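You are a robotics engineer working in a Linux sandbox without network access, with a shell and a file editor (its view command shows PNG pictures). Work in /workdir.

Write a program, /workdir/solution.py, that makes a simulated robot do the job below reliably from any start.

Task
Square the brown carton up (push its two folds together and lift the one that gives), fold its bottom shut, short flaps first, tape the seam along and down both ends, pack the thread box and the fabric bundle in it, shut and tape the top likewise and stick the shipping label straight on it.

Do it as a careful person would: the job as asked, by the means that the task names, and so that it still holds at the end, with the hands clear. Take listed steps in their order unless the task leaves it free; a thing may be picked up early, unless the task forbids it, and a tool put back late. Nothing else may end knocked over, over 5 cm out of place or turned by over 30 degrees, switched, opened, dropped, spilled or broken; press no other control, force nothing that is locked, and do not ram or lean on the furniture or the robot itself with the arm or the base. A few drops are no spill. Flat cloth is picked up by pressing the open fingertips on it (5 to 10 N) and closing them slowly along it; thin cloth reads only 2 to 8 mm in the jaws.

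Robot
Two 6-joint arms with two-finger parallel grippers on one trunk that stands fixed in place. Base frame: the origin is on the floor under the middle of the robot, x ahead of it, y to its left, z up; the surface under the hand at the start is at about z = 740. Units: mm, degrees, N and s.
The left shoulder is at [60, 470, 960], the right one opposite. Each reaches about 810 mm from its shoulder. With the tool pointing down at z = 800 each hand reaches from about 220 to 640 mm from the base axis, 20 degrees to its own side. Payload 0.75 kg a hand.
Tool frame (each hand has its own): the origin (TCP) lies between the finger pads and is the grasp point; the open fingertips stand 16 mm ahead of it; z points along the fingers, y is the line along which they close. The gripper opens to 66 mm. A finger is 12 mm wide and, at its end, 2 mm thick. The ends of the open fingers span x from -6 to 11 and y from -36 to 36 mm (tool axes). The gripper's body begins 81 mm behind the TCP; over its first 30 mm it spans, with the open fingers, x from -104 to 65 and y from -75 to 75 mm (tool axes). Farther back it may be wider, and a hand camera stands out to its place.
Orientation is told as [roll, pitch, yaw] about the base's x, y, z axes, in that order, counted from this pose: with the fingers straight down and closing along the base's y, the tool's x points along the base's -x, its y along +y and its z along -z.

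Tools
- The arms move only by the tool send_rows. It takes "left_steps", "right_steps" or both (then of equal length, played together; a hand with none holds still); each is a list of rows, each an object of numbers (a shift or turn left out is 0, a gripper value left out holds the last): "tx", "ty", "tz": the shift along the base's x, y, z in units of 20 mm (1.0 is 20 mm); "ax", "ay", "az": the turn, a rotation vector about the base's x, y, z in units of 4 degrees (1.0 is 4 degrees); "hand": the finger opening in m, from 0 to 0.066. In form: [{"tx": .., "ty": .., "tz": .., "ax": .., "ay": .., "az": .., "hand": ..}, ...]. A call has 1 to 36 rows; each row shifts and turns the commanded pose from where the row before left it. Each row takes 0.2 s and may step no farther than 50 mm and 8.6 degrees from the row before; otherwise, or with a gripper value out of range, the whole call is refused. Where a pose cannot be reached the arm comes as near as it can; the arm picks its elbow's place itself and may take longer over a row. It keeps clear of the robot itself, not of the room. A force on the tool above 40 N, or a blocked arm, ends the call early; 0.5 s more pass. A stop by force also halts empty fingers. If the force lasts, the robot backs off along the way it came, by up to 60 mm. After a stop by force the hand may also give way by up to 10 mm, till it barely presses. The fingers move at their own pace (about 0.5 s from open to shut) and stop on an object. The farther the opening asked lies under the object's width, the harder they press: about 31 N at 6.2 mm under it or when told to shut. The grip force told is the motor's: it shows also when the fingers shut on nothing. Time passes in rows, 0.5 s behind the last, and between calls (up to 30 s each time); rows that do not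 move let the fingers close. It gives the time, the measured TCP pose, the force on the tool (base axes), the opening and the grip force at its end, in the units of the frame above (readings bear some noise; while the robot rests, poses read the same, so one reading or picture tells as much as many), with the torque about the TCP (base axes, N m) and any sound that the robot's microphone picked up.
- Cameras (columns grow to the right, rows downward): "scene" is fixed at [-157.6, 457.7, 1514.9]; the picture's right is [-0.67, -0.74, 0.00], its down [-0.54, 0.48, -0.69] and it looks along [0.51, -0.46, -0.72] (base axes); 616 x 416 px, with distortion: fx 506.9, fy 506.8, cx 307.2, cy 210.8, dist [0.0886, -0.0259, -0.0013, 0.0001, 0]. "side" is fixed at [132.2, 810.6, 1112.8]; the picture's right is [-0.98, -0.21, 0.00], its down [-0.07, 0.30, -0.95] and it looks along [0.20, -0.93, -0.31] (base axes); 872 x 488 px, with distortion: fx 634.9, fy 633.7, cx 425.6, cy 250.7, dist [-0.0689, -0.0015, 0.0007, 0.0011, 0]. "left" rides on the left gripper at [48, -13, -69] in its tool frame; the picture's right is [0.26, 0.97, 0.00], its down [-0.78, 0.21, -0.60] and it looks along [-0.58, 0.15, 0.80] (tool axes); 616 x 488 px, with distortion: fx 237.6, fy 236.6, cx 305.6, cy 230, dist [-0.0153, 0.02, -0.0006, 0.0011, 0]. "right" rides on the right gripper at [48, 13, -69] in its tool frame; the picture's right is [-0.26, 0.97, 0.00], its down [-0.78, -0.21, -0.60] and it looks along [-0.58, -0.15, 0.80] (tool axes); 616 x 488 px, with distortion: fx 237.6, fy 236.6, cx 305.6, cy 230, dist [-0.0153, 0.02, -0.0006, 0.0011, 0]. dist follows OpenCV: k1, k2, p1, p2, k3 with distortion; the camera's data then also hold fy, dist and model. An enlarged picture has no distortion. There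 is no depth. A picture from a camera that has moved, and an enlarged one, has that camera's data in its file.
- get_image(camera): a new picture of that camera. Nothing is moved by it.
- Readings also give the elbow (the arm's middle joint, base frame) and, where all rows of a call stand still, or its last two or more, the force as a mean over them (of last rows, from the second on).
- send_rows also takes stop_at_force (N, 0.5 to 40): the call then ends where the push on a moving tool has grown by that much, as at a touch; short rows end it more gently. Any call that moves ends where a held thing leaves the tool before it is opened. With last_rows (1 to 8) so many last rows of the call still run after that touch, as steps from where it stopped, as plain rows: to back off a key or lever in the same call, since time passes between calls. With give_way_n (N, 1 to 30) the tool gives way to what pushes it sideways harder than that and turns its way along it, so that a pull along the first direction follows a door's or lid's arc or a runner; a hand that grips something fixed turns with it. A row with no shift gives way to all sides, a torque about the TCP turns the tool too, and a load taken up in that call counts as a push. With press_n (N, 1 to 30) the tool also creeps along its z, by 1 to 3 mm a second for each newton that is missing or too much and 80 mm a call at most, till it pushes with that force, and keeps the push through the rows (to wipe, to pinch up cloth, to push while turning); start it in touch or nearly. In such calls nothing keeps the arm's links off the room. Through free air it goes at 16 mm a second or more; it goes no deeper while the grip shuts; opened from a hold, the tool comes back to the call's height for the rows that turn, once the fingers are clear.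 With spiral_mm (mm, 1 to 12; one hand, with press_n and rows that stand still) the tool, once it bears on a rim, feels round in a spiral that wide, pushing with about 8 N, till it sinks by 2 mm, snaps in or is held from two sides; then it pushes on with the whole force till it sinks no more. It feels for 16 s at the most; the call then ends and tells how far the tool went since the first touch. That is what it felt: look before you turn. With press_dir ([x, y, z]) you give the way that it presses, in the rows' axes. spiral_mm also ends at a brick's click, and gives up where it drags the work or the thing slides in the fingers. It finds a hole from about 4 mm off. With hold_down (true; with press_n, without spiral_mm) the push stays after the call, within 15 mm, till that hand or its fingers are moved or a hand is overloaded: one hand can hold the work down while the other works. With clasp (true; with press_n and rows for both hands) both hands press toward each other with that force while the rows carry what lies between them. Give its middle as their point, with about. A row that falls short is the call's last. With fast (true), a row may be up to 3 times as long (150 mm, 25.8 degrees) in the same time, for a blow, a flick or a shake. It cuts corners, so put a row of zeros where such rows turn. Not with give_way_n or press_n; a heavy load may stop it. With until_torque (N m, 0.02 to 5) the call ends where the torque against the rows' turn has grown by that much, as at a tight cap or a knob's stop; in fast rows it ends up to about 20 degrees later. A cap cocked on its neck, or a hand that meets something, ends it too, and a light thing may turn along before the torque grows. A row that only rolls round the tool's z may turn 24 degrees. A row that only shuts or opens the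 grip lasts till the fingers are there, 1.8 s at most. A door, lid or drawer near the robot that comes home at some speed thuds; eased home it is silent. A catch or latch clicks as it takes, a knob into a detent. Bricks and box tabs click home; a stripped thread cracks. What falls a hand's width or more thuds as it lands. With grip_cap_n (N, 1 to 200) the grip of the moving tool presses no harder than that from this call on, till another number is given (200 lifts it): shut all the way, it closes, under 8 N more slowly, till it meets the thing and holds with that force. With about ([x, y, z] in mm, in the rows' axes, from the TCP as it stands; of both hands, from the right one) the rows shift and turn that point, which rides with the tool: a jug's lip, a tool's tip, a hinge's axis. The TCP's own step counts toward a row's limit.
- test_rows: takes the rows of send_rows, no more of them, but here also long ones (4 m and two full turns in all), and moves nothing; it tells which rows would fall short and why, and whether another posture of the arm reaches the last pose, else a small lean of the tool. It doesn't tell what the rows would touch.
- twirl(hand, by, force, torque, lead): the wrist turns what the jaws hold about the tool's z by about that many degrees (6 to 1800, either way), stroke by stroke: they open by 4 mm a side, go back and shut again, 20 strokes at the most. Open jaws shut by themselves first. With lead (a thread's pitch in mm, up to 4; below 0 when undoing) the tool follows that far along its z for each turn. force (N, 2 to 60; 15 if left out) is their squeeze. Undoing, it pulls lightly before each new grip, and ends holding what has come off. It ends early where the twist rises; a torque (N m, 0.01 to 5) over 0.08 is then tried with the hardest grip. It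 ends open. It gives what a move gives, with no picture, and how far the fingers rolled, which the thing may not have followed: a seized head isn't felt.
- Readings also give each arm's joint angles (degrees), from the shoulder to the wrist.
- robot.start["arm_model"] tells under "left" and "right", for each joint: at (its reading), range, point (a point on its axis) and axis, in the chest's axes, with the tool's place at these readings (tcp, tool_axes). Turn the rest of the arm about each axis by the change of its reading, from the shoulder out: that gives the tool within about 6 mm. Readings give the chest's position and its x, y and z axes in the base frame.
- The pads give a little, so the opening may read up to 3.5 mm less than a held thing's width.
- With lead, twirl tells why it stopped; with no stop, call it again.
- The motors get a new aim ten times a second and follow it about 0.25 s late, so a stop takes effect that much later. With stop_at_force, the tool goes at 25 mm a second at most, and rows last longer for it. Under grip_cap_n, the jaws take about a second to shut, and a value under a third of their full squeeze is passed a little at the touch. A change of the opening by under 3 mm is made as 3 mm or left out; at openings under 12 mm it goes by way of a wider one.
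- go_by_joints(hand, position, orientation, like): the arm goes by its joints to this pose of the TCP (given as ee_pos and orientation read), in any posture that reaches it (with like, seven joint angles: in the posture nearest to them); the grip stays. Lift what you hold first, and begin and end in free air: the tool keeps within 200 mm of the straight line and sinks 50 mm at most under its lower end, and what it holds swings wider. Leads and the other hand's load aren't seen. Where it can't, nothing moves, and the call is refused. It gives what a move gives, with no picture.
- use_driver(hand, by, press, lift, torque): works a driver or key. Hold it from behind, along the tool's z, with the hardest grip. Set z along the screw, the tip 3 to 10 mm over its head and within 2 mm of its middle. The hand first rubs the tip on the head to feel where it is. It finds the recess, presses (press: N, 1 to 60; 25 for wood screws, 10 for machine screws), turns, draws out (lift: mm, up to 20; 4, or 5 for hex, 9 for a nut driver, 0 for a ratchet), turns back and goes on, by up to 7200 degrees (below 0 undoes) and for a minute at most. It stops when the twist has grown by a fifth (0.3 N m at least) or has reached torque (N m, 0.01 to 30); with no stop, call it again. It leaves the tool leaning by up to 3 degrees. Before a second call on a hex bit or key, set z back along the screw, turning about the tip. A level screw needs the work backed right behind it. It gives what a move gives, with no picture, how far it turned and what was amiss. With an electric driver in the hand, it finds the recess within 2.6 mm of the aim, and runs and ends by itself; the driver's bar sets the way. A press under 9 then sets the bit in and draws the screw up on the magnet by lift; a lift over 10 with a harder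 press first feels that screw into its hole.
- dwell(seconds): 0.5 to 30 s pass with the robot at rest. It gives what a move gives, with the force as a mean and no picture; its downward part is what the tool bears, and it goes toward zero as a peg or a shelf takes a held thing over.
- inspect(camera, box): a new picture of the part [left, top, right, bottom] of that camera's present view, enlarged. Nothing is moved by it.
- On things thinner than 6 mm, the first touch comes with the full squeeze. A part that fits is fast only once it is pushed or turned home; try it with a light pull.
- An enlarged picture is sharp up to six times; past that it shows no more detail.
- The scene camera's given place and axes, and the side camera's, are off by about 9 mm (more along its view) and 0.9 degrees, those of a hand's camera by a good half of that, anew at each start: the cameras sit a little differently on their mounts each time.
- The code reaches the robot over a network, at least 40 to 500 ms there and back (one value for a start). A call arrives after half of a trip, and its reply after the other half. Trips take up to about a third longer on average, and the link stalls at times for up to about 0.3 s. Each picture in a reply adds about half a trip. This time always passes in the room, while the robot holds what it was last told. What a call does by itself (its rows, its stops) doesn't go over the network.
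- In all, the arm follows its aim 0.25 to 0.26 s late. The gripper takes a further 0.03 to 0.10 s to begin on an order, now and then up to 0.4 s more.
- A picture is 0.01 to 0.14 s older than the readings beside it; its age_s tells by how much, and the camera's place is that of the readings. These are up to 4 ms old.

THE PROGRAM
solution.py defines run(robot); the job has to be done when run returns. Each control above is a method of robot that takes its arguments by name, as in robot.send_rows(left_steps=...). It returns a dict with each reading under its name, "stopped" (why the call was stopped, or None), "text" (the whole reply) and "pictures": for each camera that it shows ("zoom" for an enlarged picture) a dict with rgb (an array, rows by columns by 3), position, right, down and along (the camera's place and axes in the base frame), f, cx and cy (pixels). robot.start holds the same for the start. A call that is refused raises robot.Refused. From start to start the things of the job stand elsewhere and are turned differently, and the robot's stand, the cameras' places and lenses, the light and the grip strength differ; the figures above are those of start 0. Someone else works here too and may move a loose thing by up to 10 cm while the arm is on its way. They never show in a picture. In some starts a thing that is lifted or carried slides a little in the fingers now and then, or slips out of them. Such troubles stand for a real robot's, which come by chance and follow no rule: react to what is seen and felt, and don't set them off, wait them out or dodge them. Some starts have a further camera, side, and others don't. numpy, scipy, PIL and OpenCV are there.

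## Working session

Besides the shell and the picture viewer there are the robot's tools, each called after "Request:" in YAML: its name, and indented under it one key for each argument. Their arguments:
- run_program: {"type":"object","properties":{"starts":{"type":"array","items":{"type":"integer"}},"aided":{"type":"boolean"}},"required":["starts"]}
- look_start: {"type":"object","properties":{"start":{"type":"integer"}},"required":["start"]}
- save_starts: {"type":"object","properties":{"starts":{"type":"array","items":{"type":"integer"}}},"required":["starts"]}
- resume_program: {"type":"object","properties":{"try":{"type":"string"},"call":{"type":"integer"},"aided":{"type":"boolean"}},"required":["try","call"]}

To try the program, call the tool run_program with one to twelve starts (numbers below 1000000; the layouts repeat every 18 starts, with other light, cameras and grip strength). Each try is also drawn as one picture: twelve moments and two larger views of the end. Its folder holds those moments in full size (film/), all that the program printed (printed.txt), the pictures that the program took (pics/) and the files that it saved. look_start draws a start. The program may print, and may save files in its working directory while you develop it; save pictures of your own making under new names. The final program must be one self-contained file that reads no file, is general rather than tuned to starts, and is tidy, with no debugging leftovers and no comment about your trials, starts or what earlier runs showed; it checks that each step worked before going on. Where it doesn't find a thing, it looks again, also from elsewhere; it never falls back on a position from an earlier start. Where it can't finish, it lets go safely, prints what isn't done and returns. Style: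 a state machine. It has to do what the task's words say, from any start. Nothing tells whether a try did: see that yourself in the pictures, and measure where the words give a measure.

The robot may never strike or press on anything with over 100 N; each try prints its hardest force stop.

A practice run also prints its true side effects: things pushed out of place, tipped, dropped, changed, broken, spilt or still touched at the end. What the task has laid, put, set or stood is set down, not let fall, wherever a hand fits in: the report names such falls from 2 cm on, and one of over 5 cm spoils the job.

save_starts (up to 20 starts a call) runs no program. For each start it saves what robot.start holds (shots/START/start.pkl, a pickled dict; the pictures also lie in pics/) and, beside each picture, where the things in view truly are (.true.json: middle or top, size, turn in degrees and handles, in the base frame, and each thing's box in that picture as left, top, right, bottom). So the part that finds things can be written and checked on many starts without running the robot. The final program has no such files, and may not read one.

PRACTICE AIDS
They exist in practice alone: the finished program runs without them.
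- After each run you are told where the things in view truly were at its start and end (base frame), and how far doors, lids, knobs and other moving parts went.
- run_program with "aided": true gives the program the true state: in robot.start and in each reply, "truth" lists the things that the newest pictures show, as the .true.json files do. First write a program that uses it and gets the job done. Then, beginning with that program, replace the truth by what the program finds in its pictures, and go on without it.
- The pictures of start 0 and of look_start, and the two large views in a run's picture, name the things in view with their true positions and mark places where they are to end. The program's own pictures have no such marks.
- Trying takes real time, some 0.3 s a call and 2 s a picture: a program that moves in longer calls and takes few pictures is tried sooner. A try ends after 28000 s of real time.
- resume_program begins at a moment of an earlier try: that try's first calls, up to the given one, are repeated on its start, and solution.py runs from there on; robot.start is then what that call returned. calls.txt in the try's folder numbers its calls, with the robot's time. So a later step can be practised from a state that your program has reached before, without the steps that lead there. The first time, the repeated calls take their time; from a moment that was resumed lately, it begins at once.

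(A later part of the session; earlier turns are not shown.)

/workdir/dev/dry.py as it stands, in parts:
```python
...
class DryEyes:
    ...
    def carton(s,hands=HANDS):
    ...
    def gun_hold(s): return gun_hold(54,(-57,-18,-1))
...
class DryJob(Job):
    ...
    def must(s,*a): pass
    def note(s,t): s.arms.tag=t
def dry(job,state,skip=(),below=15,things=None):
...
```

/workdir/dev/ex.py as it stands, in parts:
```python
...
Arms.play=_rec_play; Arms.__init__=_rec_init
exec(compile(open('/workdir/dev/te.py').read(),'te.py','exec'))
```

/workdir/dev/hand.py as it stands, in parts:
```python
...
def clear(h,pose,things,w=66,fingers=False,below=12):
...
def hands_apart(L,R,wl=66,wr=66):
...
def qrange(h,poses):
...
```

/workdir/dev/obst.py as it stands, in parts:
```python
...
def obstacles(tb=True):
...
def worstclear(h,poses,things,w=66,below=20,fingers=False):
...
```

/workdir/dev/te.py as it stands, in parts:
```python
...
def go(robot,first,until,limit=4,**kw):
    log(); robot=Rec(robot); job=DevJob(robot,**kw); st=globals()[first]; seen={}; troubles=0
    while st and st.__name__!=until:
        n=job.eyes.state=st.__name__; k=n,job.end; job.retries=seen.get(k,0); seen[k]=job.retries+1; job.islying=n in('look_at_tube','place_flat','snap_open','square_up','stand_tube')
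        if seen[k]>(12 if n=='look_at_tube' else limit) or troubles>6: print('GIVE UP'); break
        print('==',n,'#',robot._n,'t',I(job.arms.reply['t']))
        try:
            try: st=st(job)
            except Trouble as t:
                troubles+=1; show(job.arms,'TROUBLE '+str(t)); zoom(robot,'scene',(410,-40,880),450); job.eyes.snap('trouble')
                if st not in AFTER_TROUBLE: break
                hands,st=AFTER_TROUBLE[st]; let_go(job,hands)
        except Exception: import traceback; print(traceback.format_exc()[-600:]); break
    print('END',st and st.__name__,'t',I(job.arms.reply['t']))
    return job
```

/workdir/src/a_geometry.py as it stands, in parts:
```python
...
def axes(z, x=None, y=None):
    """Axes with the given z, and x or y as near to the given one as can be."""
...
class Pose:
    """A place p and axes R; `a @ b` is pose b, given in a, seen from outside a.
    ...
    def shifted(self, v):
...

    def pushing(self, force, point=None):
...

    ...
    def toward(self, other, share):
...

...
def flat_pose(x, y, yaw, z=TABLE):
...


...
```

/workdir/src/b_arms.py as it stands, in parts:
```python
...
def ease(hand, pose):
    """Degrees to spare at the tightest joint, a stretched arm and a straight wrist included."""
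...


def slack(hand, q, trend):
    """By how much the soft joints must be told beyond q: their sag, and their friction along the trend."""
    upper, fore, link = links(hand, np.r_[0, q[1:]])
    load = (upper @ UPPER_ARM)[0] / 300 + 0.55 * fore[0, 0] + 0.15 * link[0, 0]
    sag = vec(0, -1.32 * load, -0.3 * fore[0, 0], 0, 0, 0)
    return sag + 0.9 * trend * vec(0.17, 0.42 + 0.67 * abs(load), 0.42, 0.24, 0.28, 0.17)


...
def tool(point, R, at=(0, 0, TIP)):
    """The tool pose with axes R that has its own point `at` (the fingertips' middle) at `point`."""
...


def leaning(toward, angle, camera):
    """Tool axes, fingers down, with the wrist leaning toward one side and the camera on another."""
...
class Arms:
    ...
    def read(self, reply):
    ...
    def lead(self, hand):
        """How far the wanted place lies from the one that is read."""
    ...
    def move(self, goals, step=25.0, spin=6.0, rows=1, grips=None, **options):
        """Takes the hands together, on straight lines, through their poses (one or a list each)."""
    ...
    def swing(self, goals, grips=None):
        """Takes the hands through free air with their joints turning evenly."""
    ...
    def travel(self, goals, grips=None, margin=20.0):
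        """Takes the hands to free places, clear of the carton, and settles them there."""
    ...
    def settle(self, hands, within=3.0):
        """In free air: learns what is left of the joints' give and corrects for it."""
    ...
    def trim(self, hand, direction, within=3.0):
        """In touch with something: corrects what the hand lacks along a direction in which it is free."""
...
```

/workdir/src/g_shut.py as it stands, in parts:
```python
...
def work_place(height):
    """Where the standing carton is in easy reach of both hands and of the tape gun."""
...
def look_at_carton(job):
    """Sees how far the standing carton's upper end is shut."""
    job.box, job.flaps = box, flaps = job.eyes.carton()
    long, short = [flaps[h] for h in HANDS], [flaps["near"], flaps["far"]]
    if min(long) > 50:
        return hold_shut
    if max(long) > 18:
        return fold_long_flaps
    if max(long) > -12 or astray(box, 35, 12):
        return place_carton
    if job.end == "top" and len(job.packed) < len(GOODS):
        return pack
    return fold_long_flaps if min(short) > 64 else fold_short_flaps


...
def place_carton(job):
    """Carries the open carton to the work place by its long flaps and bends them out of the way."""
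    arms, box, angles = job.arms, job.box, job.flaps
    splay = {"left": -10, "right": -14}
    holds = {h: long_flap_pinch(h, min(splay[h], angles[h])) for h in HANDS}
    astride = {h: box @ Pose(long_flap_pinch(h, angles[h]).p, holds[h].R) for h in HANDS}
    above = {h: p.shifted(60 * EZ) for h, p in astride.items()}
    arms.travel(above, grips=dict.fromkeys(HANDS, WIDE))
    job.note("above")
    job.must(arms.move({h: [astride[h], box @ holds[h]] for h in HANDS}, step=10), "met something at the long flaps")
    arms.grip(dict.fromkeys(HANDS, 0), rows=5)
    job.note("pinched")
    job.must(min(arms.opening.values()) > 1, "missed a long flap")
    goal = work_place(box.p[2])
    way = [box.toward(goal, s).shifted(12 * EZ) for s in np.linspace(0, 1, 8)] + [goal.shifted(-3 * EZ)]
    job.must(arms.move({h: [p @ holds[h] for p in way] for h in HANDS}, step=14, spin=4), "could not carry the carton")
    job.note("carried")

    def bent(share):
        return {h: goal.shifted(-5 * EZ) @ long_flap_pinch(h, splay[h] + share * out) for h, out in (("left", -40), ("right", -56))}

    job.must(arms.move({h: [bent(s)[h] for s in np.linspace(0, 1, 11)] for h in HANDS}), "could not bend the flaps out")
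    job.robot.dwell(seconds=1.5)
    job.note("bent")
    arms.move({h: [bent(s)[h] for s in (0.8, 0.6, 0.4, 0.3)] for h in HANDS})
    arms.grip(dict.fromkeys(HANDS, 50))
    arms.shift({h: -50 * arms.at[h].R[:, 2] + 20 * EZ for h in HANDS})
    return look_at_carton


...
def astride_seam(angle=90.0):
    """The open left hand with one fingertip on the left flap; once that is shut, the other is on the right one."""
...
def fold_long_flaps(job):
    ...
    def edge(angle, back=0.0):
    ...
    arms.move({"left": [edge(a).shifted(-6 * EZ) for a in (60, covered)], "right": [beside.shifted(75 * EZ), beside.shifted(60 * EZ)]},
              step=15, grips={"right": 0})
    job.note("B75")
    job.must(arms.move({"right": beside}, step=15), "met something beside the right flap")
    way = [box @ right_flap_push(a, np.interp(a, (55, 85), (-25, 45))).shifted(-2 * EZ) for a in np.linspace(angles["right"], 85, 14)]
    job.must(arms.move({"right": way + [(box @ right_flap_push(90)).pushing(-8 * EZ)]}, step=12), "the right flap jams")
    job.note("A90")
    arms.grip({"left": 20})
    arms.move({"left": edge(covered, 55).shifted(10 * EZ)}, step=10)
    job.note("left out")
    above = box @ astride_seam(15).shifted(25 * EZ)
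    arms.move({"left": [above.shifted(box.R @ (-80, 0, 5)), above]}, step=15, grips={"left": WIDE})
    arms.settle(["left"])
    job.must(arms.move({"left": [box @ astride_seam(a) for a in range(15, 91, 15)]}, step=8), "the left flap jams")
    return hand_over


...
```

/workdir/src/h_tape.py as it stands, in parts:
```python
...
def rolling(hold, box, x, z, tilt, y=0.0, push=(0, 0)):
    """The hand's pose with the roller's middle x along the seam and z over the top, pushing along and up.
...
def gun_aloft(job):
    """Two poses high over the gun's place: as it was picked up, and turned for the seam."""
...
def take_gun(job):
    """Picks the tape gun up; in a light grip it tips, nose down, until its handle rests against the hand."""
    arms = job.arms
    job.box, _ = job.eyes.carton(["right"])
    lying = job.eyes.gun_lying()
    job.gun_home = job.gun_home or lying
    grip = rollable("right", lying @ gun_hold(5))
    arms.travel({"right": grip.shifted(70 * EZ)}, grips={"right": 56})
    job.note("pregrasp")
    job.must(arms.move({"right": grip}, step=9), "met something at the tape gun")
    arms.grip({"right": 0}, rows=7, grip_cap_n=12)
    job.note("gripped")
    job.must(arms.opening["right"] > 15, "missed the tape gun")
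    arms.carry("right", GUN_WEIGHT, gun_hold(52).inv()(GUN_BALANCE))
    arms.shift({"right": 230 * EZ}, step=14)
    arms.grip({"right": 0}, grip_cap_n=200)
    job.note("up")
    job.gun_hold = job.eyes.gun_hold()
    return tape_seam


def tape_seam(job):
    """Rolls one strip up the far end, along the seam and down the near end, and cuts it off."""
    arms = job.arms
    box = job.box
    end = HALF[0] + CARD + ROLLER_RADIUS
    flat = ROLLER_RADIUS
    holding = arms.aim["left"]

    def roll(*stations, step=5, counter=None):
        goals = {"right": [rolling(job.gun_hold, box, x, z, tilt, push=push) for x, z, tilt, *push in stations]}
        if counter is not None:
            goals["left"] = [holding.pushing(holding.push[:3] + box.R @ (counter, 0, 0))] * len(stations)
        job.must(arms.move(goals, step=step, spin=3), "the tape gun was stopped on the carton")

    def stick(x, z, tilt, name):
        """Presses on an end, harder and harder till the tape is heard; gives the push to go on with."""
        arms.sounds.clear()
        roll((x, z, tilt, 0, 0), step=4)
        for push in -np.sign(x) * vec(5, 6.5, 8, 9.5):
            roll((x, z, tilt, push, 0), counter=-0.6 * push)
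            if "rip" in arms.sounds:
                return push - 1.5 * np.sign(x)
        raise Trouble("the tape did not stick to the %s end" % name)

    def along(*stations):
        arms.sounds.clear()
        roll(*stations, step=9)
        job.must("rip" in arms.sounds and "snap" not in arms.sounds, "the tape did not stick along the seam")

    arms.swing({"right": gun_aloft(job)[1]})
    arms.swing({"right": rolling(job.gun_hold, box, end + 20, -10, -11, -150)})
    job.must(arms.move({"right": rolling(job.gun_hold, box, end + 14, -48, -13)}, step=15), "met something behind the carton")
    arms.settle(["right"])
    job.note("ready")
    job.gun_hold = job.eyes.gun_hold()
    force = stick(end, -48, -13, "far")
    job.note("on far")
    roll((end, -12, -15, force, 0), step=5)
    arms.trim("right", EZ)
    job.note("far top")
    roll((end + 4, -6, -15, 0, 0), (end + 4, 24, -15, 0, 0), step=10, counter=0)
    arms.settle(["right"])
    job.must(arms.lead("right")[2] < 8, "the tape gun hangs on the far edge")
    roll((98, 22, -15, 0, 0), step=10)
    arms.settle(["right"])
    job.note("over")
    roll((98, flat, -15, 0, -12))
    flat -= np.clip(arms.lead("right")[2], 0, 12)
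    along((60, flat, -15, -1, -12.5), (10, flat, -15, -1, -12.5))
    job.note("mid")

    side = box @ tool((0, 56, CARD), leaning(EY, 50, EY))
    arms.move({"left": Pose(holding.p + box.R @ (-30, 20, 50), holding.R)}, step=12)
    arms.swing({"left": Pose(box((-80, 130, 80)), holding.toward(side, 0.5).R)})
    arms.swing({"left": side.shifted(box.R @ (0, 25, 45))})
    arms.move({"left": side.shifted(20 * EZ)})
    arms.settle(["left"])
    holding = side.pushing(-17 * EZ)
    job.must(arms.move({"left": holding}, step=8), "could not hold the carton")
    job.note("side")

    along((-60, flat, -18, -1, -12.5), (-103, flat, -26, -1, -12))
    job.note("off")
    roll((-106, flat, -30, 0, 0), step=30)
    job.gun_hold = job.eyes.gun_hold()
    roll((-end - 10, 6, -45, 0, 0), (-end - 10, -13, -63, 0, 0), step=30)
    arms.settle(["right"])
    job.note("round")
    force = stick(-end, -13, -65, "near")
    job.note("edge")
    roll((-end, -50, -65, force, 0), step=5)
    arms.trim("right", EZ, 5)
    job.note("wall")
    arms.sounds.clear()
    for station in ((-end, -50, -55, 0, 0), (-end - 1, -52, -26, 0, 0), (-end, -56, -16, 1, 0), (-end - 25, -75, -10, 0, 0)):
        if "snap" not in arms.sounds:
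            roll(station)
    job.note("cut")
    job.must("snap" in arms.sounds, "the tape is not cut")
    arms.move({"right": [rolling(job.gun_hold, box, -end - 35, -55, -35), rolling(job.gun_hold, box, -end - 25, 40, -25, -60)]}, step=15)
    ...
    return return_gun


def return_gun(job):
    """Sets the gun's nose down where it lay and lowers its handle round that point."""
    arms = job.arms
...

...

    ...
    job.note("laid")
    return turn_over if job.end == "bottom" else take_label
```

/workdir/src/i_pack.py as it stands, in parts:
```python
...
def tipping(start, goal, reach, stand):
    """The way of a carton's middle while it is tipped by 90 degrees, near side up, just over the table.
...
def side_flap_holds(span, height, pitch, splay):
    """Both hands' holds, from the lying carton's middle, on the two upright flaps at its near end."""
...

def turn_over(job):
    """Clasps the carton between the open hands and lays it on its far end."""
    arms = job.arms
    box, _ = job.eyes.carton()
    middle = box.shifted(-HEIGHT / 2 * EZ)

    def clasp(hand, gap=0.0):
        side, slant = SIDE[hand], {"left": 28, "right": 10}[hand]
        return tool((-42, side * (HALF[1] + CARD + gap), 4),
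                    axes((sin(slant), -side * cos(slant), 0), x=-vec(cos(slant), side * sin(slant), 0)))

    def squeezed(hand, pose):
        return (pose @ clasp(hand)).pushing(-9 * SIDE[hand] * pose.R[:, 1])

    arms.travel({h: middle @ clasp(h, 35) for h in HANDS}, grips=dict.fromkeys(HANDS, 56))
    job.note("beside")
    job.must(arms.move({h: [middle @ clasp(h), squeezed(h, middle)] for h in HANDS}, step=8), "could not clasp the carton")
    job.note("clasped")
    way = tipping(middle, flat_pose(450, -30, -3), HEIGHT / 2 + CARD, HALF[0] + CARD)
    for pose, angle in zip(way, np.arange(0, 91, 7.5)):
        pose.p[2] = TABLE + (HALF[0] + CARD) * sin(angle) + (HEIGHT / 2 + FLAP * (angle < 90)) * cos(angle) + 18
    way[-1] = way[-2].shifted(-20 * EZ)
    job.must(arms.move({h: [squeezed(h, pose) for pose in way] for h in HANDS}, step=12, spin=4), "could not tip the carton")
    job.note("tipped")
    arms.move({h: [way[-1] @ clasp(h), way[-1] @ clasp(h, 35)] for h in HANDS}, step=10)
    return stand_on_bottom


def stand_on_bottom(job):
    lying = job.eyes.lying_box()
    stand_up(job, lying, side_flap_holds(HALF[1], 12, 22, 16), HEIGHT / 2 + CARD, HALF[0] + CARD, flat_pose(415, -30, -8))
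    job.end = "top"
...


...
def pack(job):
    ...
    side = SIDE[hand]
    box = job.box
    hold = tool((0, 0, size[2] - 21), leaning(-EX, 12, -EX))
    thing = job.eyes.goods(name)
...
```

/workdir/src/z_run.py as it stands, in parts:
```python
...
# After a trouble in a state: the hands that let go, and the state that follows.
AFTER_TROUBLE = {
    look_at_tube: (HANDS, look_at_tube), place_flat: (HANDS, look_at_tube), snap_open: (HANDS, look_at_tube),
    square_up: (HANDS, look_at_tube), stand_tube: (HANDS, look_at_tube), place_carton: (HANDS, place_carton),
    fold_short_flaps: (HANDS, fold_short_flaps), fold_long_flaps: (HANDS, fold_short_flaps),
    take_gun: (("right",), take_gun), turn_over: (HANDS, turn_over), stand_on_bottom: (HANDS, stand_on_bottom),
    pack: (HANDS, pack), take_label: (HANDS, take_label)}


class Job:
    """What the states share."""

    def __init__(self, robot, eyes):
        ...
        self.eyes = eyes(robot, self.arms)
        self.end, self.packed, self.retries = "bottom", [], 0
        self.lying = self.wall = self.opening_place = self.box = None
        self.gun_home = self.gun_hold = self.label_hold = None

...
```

```bash
cd /workdir; python3 - <<'E'
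p='src/h_tape.py'; s=open(p).read()
s=s.replace('''    job.box, _ = job.eyes.carton(["right"])
    lying = job''','''    lying = job''')
i=s.index('def tape_seam'); k=s.index('def return_gun')
s=s[:i]+'''def tape_seam(job):
    """Rolls one strip up the far end, along the seam and down the near end, and cuts it off.

    The tape rips as it is laid and snaps as it is cut. A strip that did not sound so is not counted.
    """
    arms, box, faults = job.arms, job.box, []
    end = HALF[0] + CARD + ROLLER_RADIUS
    holding = (box @ astride_seam()).pushing(-17 * EZ)

    def roll(*stations, step=5):
        """Each station: x, z and tilt of the roller, and its push along and up, which the left hand counters."""
        right = [rolling(job.gun_hold, box, x, z, tilt, push=push) for x, z, tilt, *push in stations]
        left = [holding.pushing(holding.push[:3] - 0.6 * along * (abs(along) > 2) * box.R[:, 0]) for *_, along, _ in stations]
        if not arms.move({"left": left, "right": right}, step=step, spin=3):
            faults.append("the tape gun was stopped on the carton")

    def stick(x, z, tilt, way, pushes):
        """Presses harder and harder till the tape is heard; gives that push."""
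        for push in pushes:
            roll((x, z, tilt, *(push * vec(*way))))
            if "rip" in arms.sounds:
                break
        return push

    def listen(where):
        if "rip" not in arms.sounds or "snap" in arms.sounds:
            faults.append("the tape did not stick " + where)
        arms.sounds.clear()

    arms.swing({"right": gun_aloft(job)[1]})
    arms.swing({"right": rolling(job.gun_hold, box, end + 20, -10, -11, -150)})
    job.must(arms.move({"right": rolling(job.gun_hold, box, end + 14, -48, -13)}, step=15), "met something behind the carton")
    arms.settle(["right"])
    job.note("ready")
    job.gun_hold = job.eyes.gun_hold()
    arms.sounds.clear()
    roll((end + 8, -48, -13, 0, 0), (end, -48, -13, 0, 0), step=6)
    force = 1.5 + stick(end, -48, -13, (-1, 0), (5, 6.5, 8, 9.5))
    job.note("on far")
    roll((end, -12, -15, -force, 0))
    arms.trim("right", EZ)
    job.note("far top")
    listen("to the far end")
    roll((end + 4, -6, -15, 0, 0), (end + 4, 24, -15, 0, 0), step=10)
    arms.settle(["right"])
    roll((99, 22, -15, 0, 0), step=10)
    arms.settle(["right"])
    job.note("over")
    arms.sounds[:] = [sound for sound in arms.sounds if sound != "rip"]
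    roll((99, ROLLER_RADIUS, -15, 0, -11))
    flat = ROLLER_RADIUS - np.clip(arms.lead("right")[2], 0, 12)
    force = 1.5 + stick(99, flat, -15, (0, -1), (11, 13.5, 16, 18.5))
    job.note("on top")
    roll((60, flat, -15, -1, -force), (10, flat, -15, -1, -force), step=9)
    listen("along the seam")
    job.note("mid")

    side = box @ tool((0, 56, CARD), leaning(EY, 50, EY))
    arms.move({"left": Pose(holding.p + box.R @ (-30, 20, 50), holding.R)}, step=12)
    arms.swing({"left": Pose(box((-80, 130, 80)), holding.toward(side, 0.5).R)})
    arms.swing({"left": side.shifted(box.R @ (0, 25, 45))})
    arms.move({"left": side.shifted(20 * EZ)})
    arms.settle(["left"])
    holding = side.pushing(-17 * EZ)
    arms.move({"left": holding}, step=8)
    job.note("side")

    roll((-60, flat, -18, -1, -force), (-103, flat, -26, -1, 0.5 - force), step=9)
    job.note("off")
    roll((-106, flat, -30, 0, 0), step=30)
    job.gun_hold = job.eyes.gun_hold()
    roll((-end - 10, 6, -45, 0, 0), (-end - 10, -13, -63, 0, 0), step=30)
    arms.settle(["right"])
    job.note("round")
    listen("along the seam")
    roll((-end, -13, -65, 0, 0), step=4)
    force = 1.5 + stick(-end, -13, -65, (1, 0), (5, 6.5, 8, 9.5))
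    job.note("edge")
    roll((-end, -50, -65, force, 0))
    arms.trim("right", EZ, 5)
    job.note("wall")
    listen("to the near end")
    for station in ((-end, -50, -55, 0, 0), (-end - 1, -52, -26, 0, 0), (-end, -56, -16, 1, 0), (-end - 25, -75, -10, 0, 0)):
        if "snap" not in arms.sounds:
            roll(station)
    job.note("cut")
    arms.move({"right": [rolling(job.gun_hold, box, -end - 35, -55, -35), rolling(job.gun_hold, box, -end - 25, 40, -25, -60)]}, step=15)
    arms.move({"right": rolling(job.gun_hold, box, -60, 50, -10, -190), "left": side.shifted(box.R @ (0, 50, 70))})
    if faults:
        print("The strip has to be laid again:", faults[0])
    else:
        job.taped.add(job.end)
    return return_gun


'''+s[k:]
s=s.replace('''    return turn_over if job.end == "bottom" else take_label''','''    return look_at_carton''')
open(p,'w').write(s)

p='src/g_shut.py'; s=open(p).read()
s=s.replace('''    if min(long) > 50:
        return hold_shut''','''    if job.end in job.taped and min(long) > 80:
        return turn_over if job.end == "bottom" else take_label
    job.taped.discard(job.end)
    if min(long) > 50:
        return hold_shut''')
open(p,'w').write(s)

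p='src/i_pack.py'; s=open(p).read()
i=s.index('def turn_over'); k=s.index('def stand_on_bottom')
s=s[:i]+'''def turn_over(job):
    """Clasps the carton between the open hands and lays it on its far end."""
    arms = job.arms
    middle = job.box.shifted(-HEIGHT / 2 * EZ)
    way = tipping(middle, flat_pose(450, -30, -3), HALF[0] + CARD, HEIGHT / 2 + FLAP)
    for pose in way[:-1]:
        pose.p[2] += 3
    way[-1] = way[-2].shifted(-20 * EZ)

    def slanted(hand, slant):
        side = SIDE[hand]
        return tool((-42, side * (HALF[1] + CARD), 4),
                    axes((sin(slant), -side * cos(slant), 0), x=-vec(cos(slant), side * sin(slant), 0)))

    clasps = {h: easiest(h, way, [slanted(h, s) for s in slants]) for h, slants in (("left", (28, 20, 36)), ("right", (10, 3, -4, 18)))}

    def clasp(hand, pose, gap=0.0, push=0.0):
        outward = SIDE[hand] * pose.R[:, 1]
        return (pose @ clasps[hand]).shifted(gap * outward).pushing(-push * outward)

    arms.travel({h: clasp(h, middle, 35) for h in HANDS}, grips=dict.fromkeys(HANDS, 56))
    job.note("beside")
    job.must(arms.move({h: [clasp(h, middle), clasp(h, middle, push=9)] for h in HANDS}, step=8), "could not clasp the carton")
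    job.note("clasped")
    job.must(arms.move({h: [clasp(h, pose, push=9) for pose in way] for h in HANDS}, step=12, spin=4), "could not tip the carton")
    job.note("tipped")
    arms.move({h: [clasp(h, way[-1]), clasp(h, way[-1], 35)] for h in HANDS}, step=10)
    return stand_on_bottom


'''+s[k:]
open(p,'w').write(s)

p='src/b_arms.py'; s=open(p).read()
s=s.replace('''def slack(hand''','''def easiest(hand, way, holds, enough=15.0):
    """The first of the holds with which the hand follows a thing's way with ease, else the best."""
    return max(holds, key=lambda hold: min(enough, *(ease(hand, pose @ hold) for pose in way)))


def slack(hand''')
open(p,'w').write(s)

p='src/j_label.py'; s=open(p).read()
s=s.replace('''    box, _ = job.eyes.carton()
    label =''','''    box = job.box
    label =''')
open(p,'w').write(s)

p='src/z_run.py'; s=open(p).read()
i=s.index('AFTER_TROUBLE = {'); k=s.index('class Job')
s=s[:i]+'''AFTER_TROUBLE = {
    **dict.fromkeys((look_at_tube, place_flat, snap_open, square_up, stand_tube), (HANDS, look_at_tube)),
    **dict.fromkeys((look_at_carton, place_carton, fold_short_flaps, fold_long_flaps, hold_shut, hand_over, turn_over, pack,
                     take_label), (HANDS, look_at_carton)),
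    take_gun: (("right",), take_gun), stand_on_bottom: (HANDS, stand_on_bottom)}


'''+s[k:]
s=s.replace('''self.end, self.packed, self.retries = "bottom", [], 0''','''self.end, self.packed, self.taped, self.retries = "bottom", [], set(), 0''')
s=s.replace('''self.opening_place = self.box = None''','''self.opening_place = self.box = self.flaps = None''')
open(p,'w').write(s)

p='dev/te.py'; s=open(p).read()
s=s.replace("(12 if n=='look_at_tube' else limit)","(16 if n.startswith('look_at') else limit)")
open(p,'w').write(s)
E
cat > /tmp/t3.py <<'E'
exec(open('/workdir/dev/dry.py').read())
for z,end in ((916,'bottom'),(845,'top')):
    j=DryJob(end=end); e=j.eyes; e.box=j.box=work_place(z); j.flaps=e.flaps; e.carton(); e.gun=flat_pose(452,-366,9,769)
    e.things={'thread box':flat_pose(401,275,-87),'fabric bundle':flat_pose(568,-511,-1),'label':flat_pose(611,275,0,815)}
    dry(j,place_carton); e.carton()
    if end=='top': dry(j,pack,skip='TF'); dry(j,pack,skip='TF'); e.carton()
    dry(j,fold_short_flaps); e.carton(); dry(j,fold_long_flaps); e.flaps=dict.fromkeys(FLAPS,90); dry(j,hand_over)
    dry(j,take_gun,skip='G'); dry(j,tape_seam); dry(j,return_gun,skip='G'); e.carton(); dry(j,hold_shut); e.carton()
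    if end=='bottom': dry(j,turn_over); e.lying=flat_pose(452,-28,-3,848.5); dry(j,stand_on_bottom)
    else: dry(j,take_label,skip='F'); dry(j,stick_label,skip='F')
E
python3 /tmp/t3.py
```

```text
place_carton -> look_at_carton t 19 ease {'left': (11, 'bent'), 'right': (18, 'bent')} apart (85, 'carried') 
      {}
fold_short_flaps -> look_at_carton t 15 ease {'left': (23, 'above'), 'right': (34, 'above')} apart (18, 'above') 
      {}
fold_long_flaps -> hand_over t 43 ease {'left': (32, 'A90'), 'right': (40, 'above')} apart (32, 'down') 
      {}
hand_over -> take_gun t 6 ease {'left': (35, '^'), 'right': (48, '^')} apart (52, '^') 
      {}
take_gun -> tape_seam t 16 ease {'right': (3, '^')} apart (131, '^') 
      {}
tape_seam -> return_gun t 68 ease {'right': (10, '^'), 'left': (29, 'edge')} apart (59, 'mid') 
      {}
return_gun -> look_at_carton t 19 ease {'right': (2, '^')} apart (271, '^') 
      {}
hold_shut -> hand_over t 8 ease {'left': (35, '^'), 'right': (44, '^')} apart (40, '^') 
      {}
turn_over -> stand_on_bottom t 17 ease {'left': (27, '^'), 'right': (25, 'clasped')} apart (115, '^') 
      {'lT8': (10, '^'), 'lT10': (10, '^'), 'rG1r': (5, 'tipped'), 'rG3r': (-5, 'tipped'), 'rG5r': (-2, 'tipped'), 'rG0r': (7, 'tipped'), 'rG1p': (14, 'tipped')}
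stand_on_bottom -> look_at_carton t 24 ease {'left': (-2, 'pinched'), 'right': (23, 'before')} apart (57, 'before') 
      {'rG0r': (10, '^'), 'rG1r': (5, '^'), 'rG3r': (1, '^'), 'rG5r': (1, '^')}
place_carton -> look_at_carton t 19 ease {'left': (5, 'bent'), 'right': (16, 'bent')} apart (85, 'carried') 
      {}
pack -> look_at_carton t 24 ease {'left': (4, 'gripped')} apart (110, 'gripped') 
      {}
pack -> look_at_carton t 26 ease {'right': (23, 'gripped')} apart (0, 'carried') 
      {}
fold_short_flaps -> look_at_carton t 14 ease {'left': (20, 'above'), 'right': (25, 'above')} apart (17, 'above') 
      {}
fold_long_flaps -> hand_over t 42 ease {'left': (23, 'A90'), 'right': (28, 'B75')} apart (33, 'down') 
      {'lplatform': (7, 'A90')}
hand_over -> take_gun t 6 ease {'left': (28, '^'), 'right': (39, '^')} apart (52, '^') 
      {}
take_gun -> tape_seam t 16 ease {'right': (3, '^')} apart (135, '^') 
      {}
tape_seam -> return_gun t 68 ease {'right': (10, '^'), 'left': (20, 'edge')} apart (58, 'mid') 
      {}
return_gun -> look_at_carton t 19 ease {'right': (2, '^')} apart (293, '^') 
      {}
hold_shut -> hand_over t 8 ease {'left': (28, '^'), 'right': (36, '^')} apart (40, '^') 
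      {}
hold 0 1 25.0
take_label -> stick_label t 16 ease {'left': (30, '^')} apart (171, '^') 
      {'lT2': (11, 'pinched'), 'lT3': (5, 'pinched'), 'lT4': (7, 'pinched'), 'lT5': (5, 'pinched'), 'lT7': (5, 'pinched'), 'lT8': (8, 'pinched'), 'lT10': (5, 'pinched'), 'lT11': (7, 'pinched'), 'lT12': (9, 'pinched'), 'lT17': (8, 'pinched'), 'lT13': (5, 'pinched'), 'lT1': (5, 'pregrasp')}
stick_label -> None t 42 ease {'right': (23, 'out'), 'left': (30, 'label over')} apart (24, 'pressed') 
      {}
```

```bash
cd /workdir; python3 - <<'E'
p='src/i_pack.py'; s=open(p).read()
i=s.index('    def slanted'); k=s.index('    job.note("tipped")')
s=s[:i]+'''    def slanted(hand, slant):
        side = SIDE[hand]
        return tool((-42, side * (HALF[1] + CARD), 4),
                    axes((sin(slant), -side * cos(slant), 0), x=-vec(cos(slant), side * sin(slant), 0)))

    first = {h: easiest(h, [middle], [slanted(h, s) for s in slants]) for h, slants in (("left", (28, 20, 36)), ("right", (10, 3, -4, 18)))}
    last = {"left": slanted("left", 28), "right": slanted("right", 20)}

    def clasp(hand, share, gap=0.0, push=0.0):
        pose = way[round(share * (len(way) - 1))] if share else middle
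        outward = SIDE[hand] * pose.R[:, 1]
        return (pose @ first[hand].toward(last[hand], share)).shifted(gap * outward).pushing(-push * outward)

    arms.travel({h: clasp(h, 0, 35) for h in HANDS}, grips=dict.fromkeys(HANDS, 56))
    job.note("beside")
    job.must(arms.move({h: [clasp(h, 0), clasp(h, 0, push=9)] for h in HANDS}, step=8), "could not clasp the carton")
    job.note("clasped")
    job.must(arms.move({h: [clasp(h, s, push=9) for s in np.linspace(0.01, 1, len(way))] for h in HANDS}, step=12, spin=4),
             "could not tip the carton")
'''+s[k:]
s=s.replace("[clasp(h, way[-1]), clasp(h, way[-1], 35)]","[clasp(h, 1), clasp(h, 1, 35)]")
open(p,'w').write(s)
p='src/g_shut.py'; s=open(p).read()
s=s.replace('edge(covered, 55).shifted(10 * EZ)','edge(covered, 48).shifted(14 * EZ)')
open(p,'w').write(s)
E
cat > /tmp/t4.py <<'E'
exec(open('/workdir/dev/dry.py').read())
j=DryJob(end='bottom'); e=j.eyes; e.box=j.box=work_place(916); j.flaps=e.flaps=dict.fromkeys(FLAPS,90); e.carton(); dry(j,turn_over)
L=flat_pose(452,-28,-3,848.5)
for goal in ((415,-30,-8),(415,-30,-15),(400,-30,-8),(415,-40,0)):
 for sp in (16,22):
  H=side_flap_holds(HALF[1], 12, 22, sp); way=tipping(L,flat_pose(*goal),54,108.5)
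  print(goal,sp,I([ease('left',p@H['left']) for p in way]),qrange('left',[p@H['left'] for p in way]),I(min(ease('right',p@H['right']) for p in way)))
for pitch,hh in ((22,12),(15,12),(10,5),(30,15)):
  H=side_flap_holds(HALF[1], hh, pitch, 16); way=tipping(L,flat_pose(415,-30,-8),54,108.5)
  print(pitch,I([ease('left',p@H['left']) for p in way]),qrange('left',[p@H['left'] for p in way]),I(min(ease('right',p@H['right']) for p in way)), worstclear('left',[p@H['left'] for p in way],obstacles(False)),hands_apart(way[0]@H['left'],way[0]@H['right']))
E
python3 /tmp/t4.py
```

```text
turn_over -> stand_on_bottom t 17 ease {'right': (26, 'beside'), 'left': (27, '^')} apart (115, '^') 
      {'lT8': (10, '^'), 'lT10': (10, '^')}
(415, -30, -8) 16 30 34 26 23 24 29 37 45 45 39 32 23 -2 6 sh<64 el>16 q4 -110..26 q5 31..110 q6 28..145 27
(415, -30, -8) 22 24 29 19 14 16 22 31 40 47 42 35 26 15 15 sh<55 el>36 q4 -121..29 q5 22..99 q6 22..151 20
(415, -30, -15) 16 30 33 25 21 22 28 36 46 44 37 29 13 -90 -90 OUT ............xx 27
(415, -30, -15) 22 24 28 18 12 14 22 31 42 46 39 31 20 -90 -90 OUT ............xx 22
(400, -30, -8) 16 30 34 27 23 24 29 37 45 47 41 34 26 15 15 sh<55 el>34 q4 -110..25 q5 31..102 q6 29..145 27
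(400, -30, -8) 22 24 29 20 15 16 22 31 40 49 43 37 29 20 19 sh<51 el>45 q4 -121..29 q5 23..95 q6 22..151 21
(415, -40, 0) 16 30 34 28 26 27 32 38 46 45 40 34 27 18 17 sh<53 el>39 q4 -110..26 q5 34..96 q6 36..145 26
(415, -40, 0) 22 24 29 21 17 19 24 32 40 48 43 37 30 23 22 sh<48 el>49 q4 -121..30 q5 25..89 q6 29..151 17
22 30 34 26 23 24 29 37 45 45 39 32 23 -2 6 sh<64 el>16 q4 -110..26 q5 31..110 q6 28..145 27 {} 76
15 23 31 32 25 22 24 30 37 46 44 37 29 19 19 sh<51 el>40 q4 -116..21 q5 30..94 q6 29..152 20 {} 80
10 18 24 33 29 23 22 25 31 39 47 41 34 26 25 sh<45 el>52 q4 -120..19 q5 30..84 q6 29..157 15 {} 82
30 34 27 24 25 30 38 47 46 40 33 24 0 -90 -90 OUT ............xx 28 {} 72
```

```bash
cd /workdir; sed -i 's/side_flap_holds(HALF\[1\], 12, 22, 16), HEIGHT \/ 2 + CARD, HALF\[0\] + CARD, flat_pose(415, -30, -8))/side_flap_holds(HALF[1], 12, 20, 17), HEIGHT \/ 2 + CARD, HALF[0] + CARD, flat_pose(402, -30, -4))/' src/i_pack.py; grep -n "402" src/i_pack.py; cat > solution.py <<'E'
exec(open('/workdir/dev/ex.py').read())
def run(robot):
    go(robot,'look_at_tube',None,limit=3,snaps=('pregrasp','label over','label laid','drawn','laid','beside','before','carried','pressed','over','mid','let go','wiped','opened','out'),look=('deep','B55','A90'))
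E
```

```text
78:    stand_up(job, lying, side_flap_holds(HALF[1], 12, 20, 17), HEIGHT / 2 + CARD, HALF[0] + CARD, flat_pose(402, -30, -4))
```

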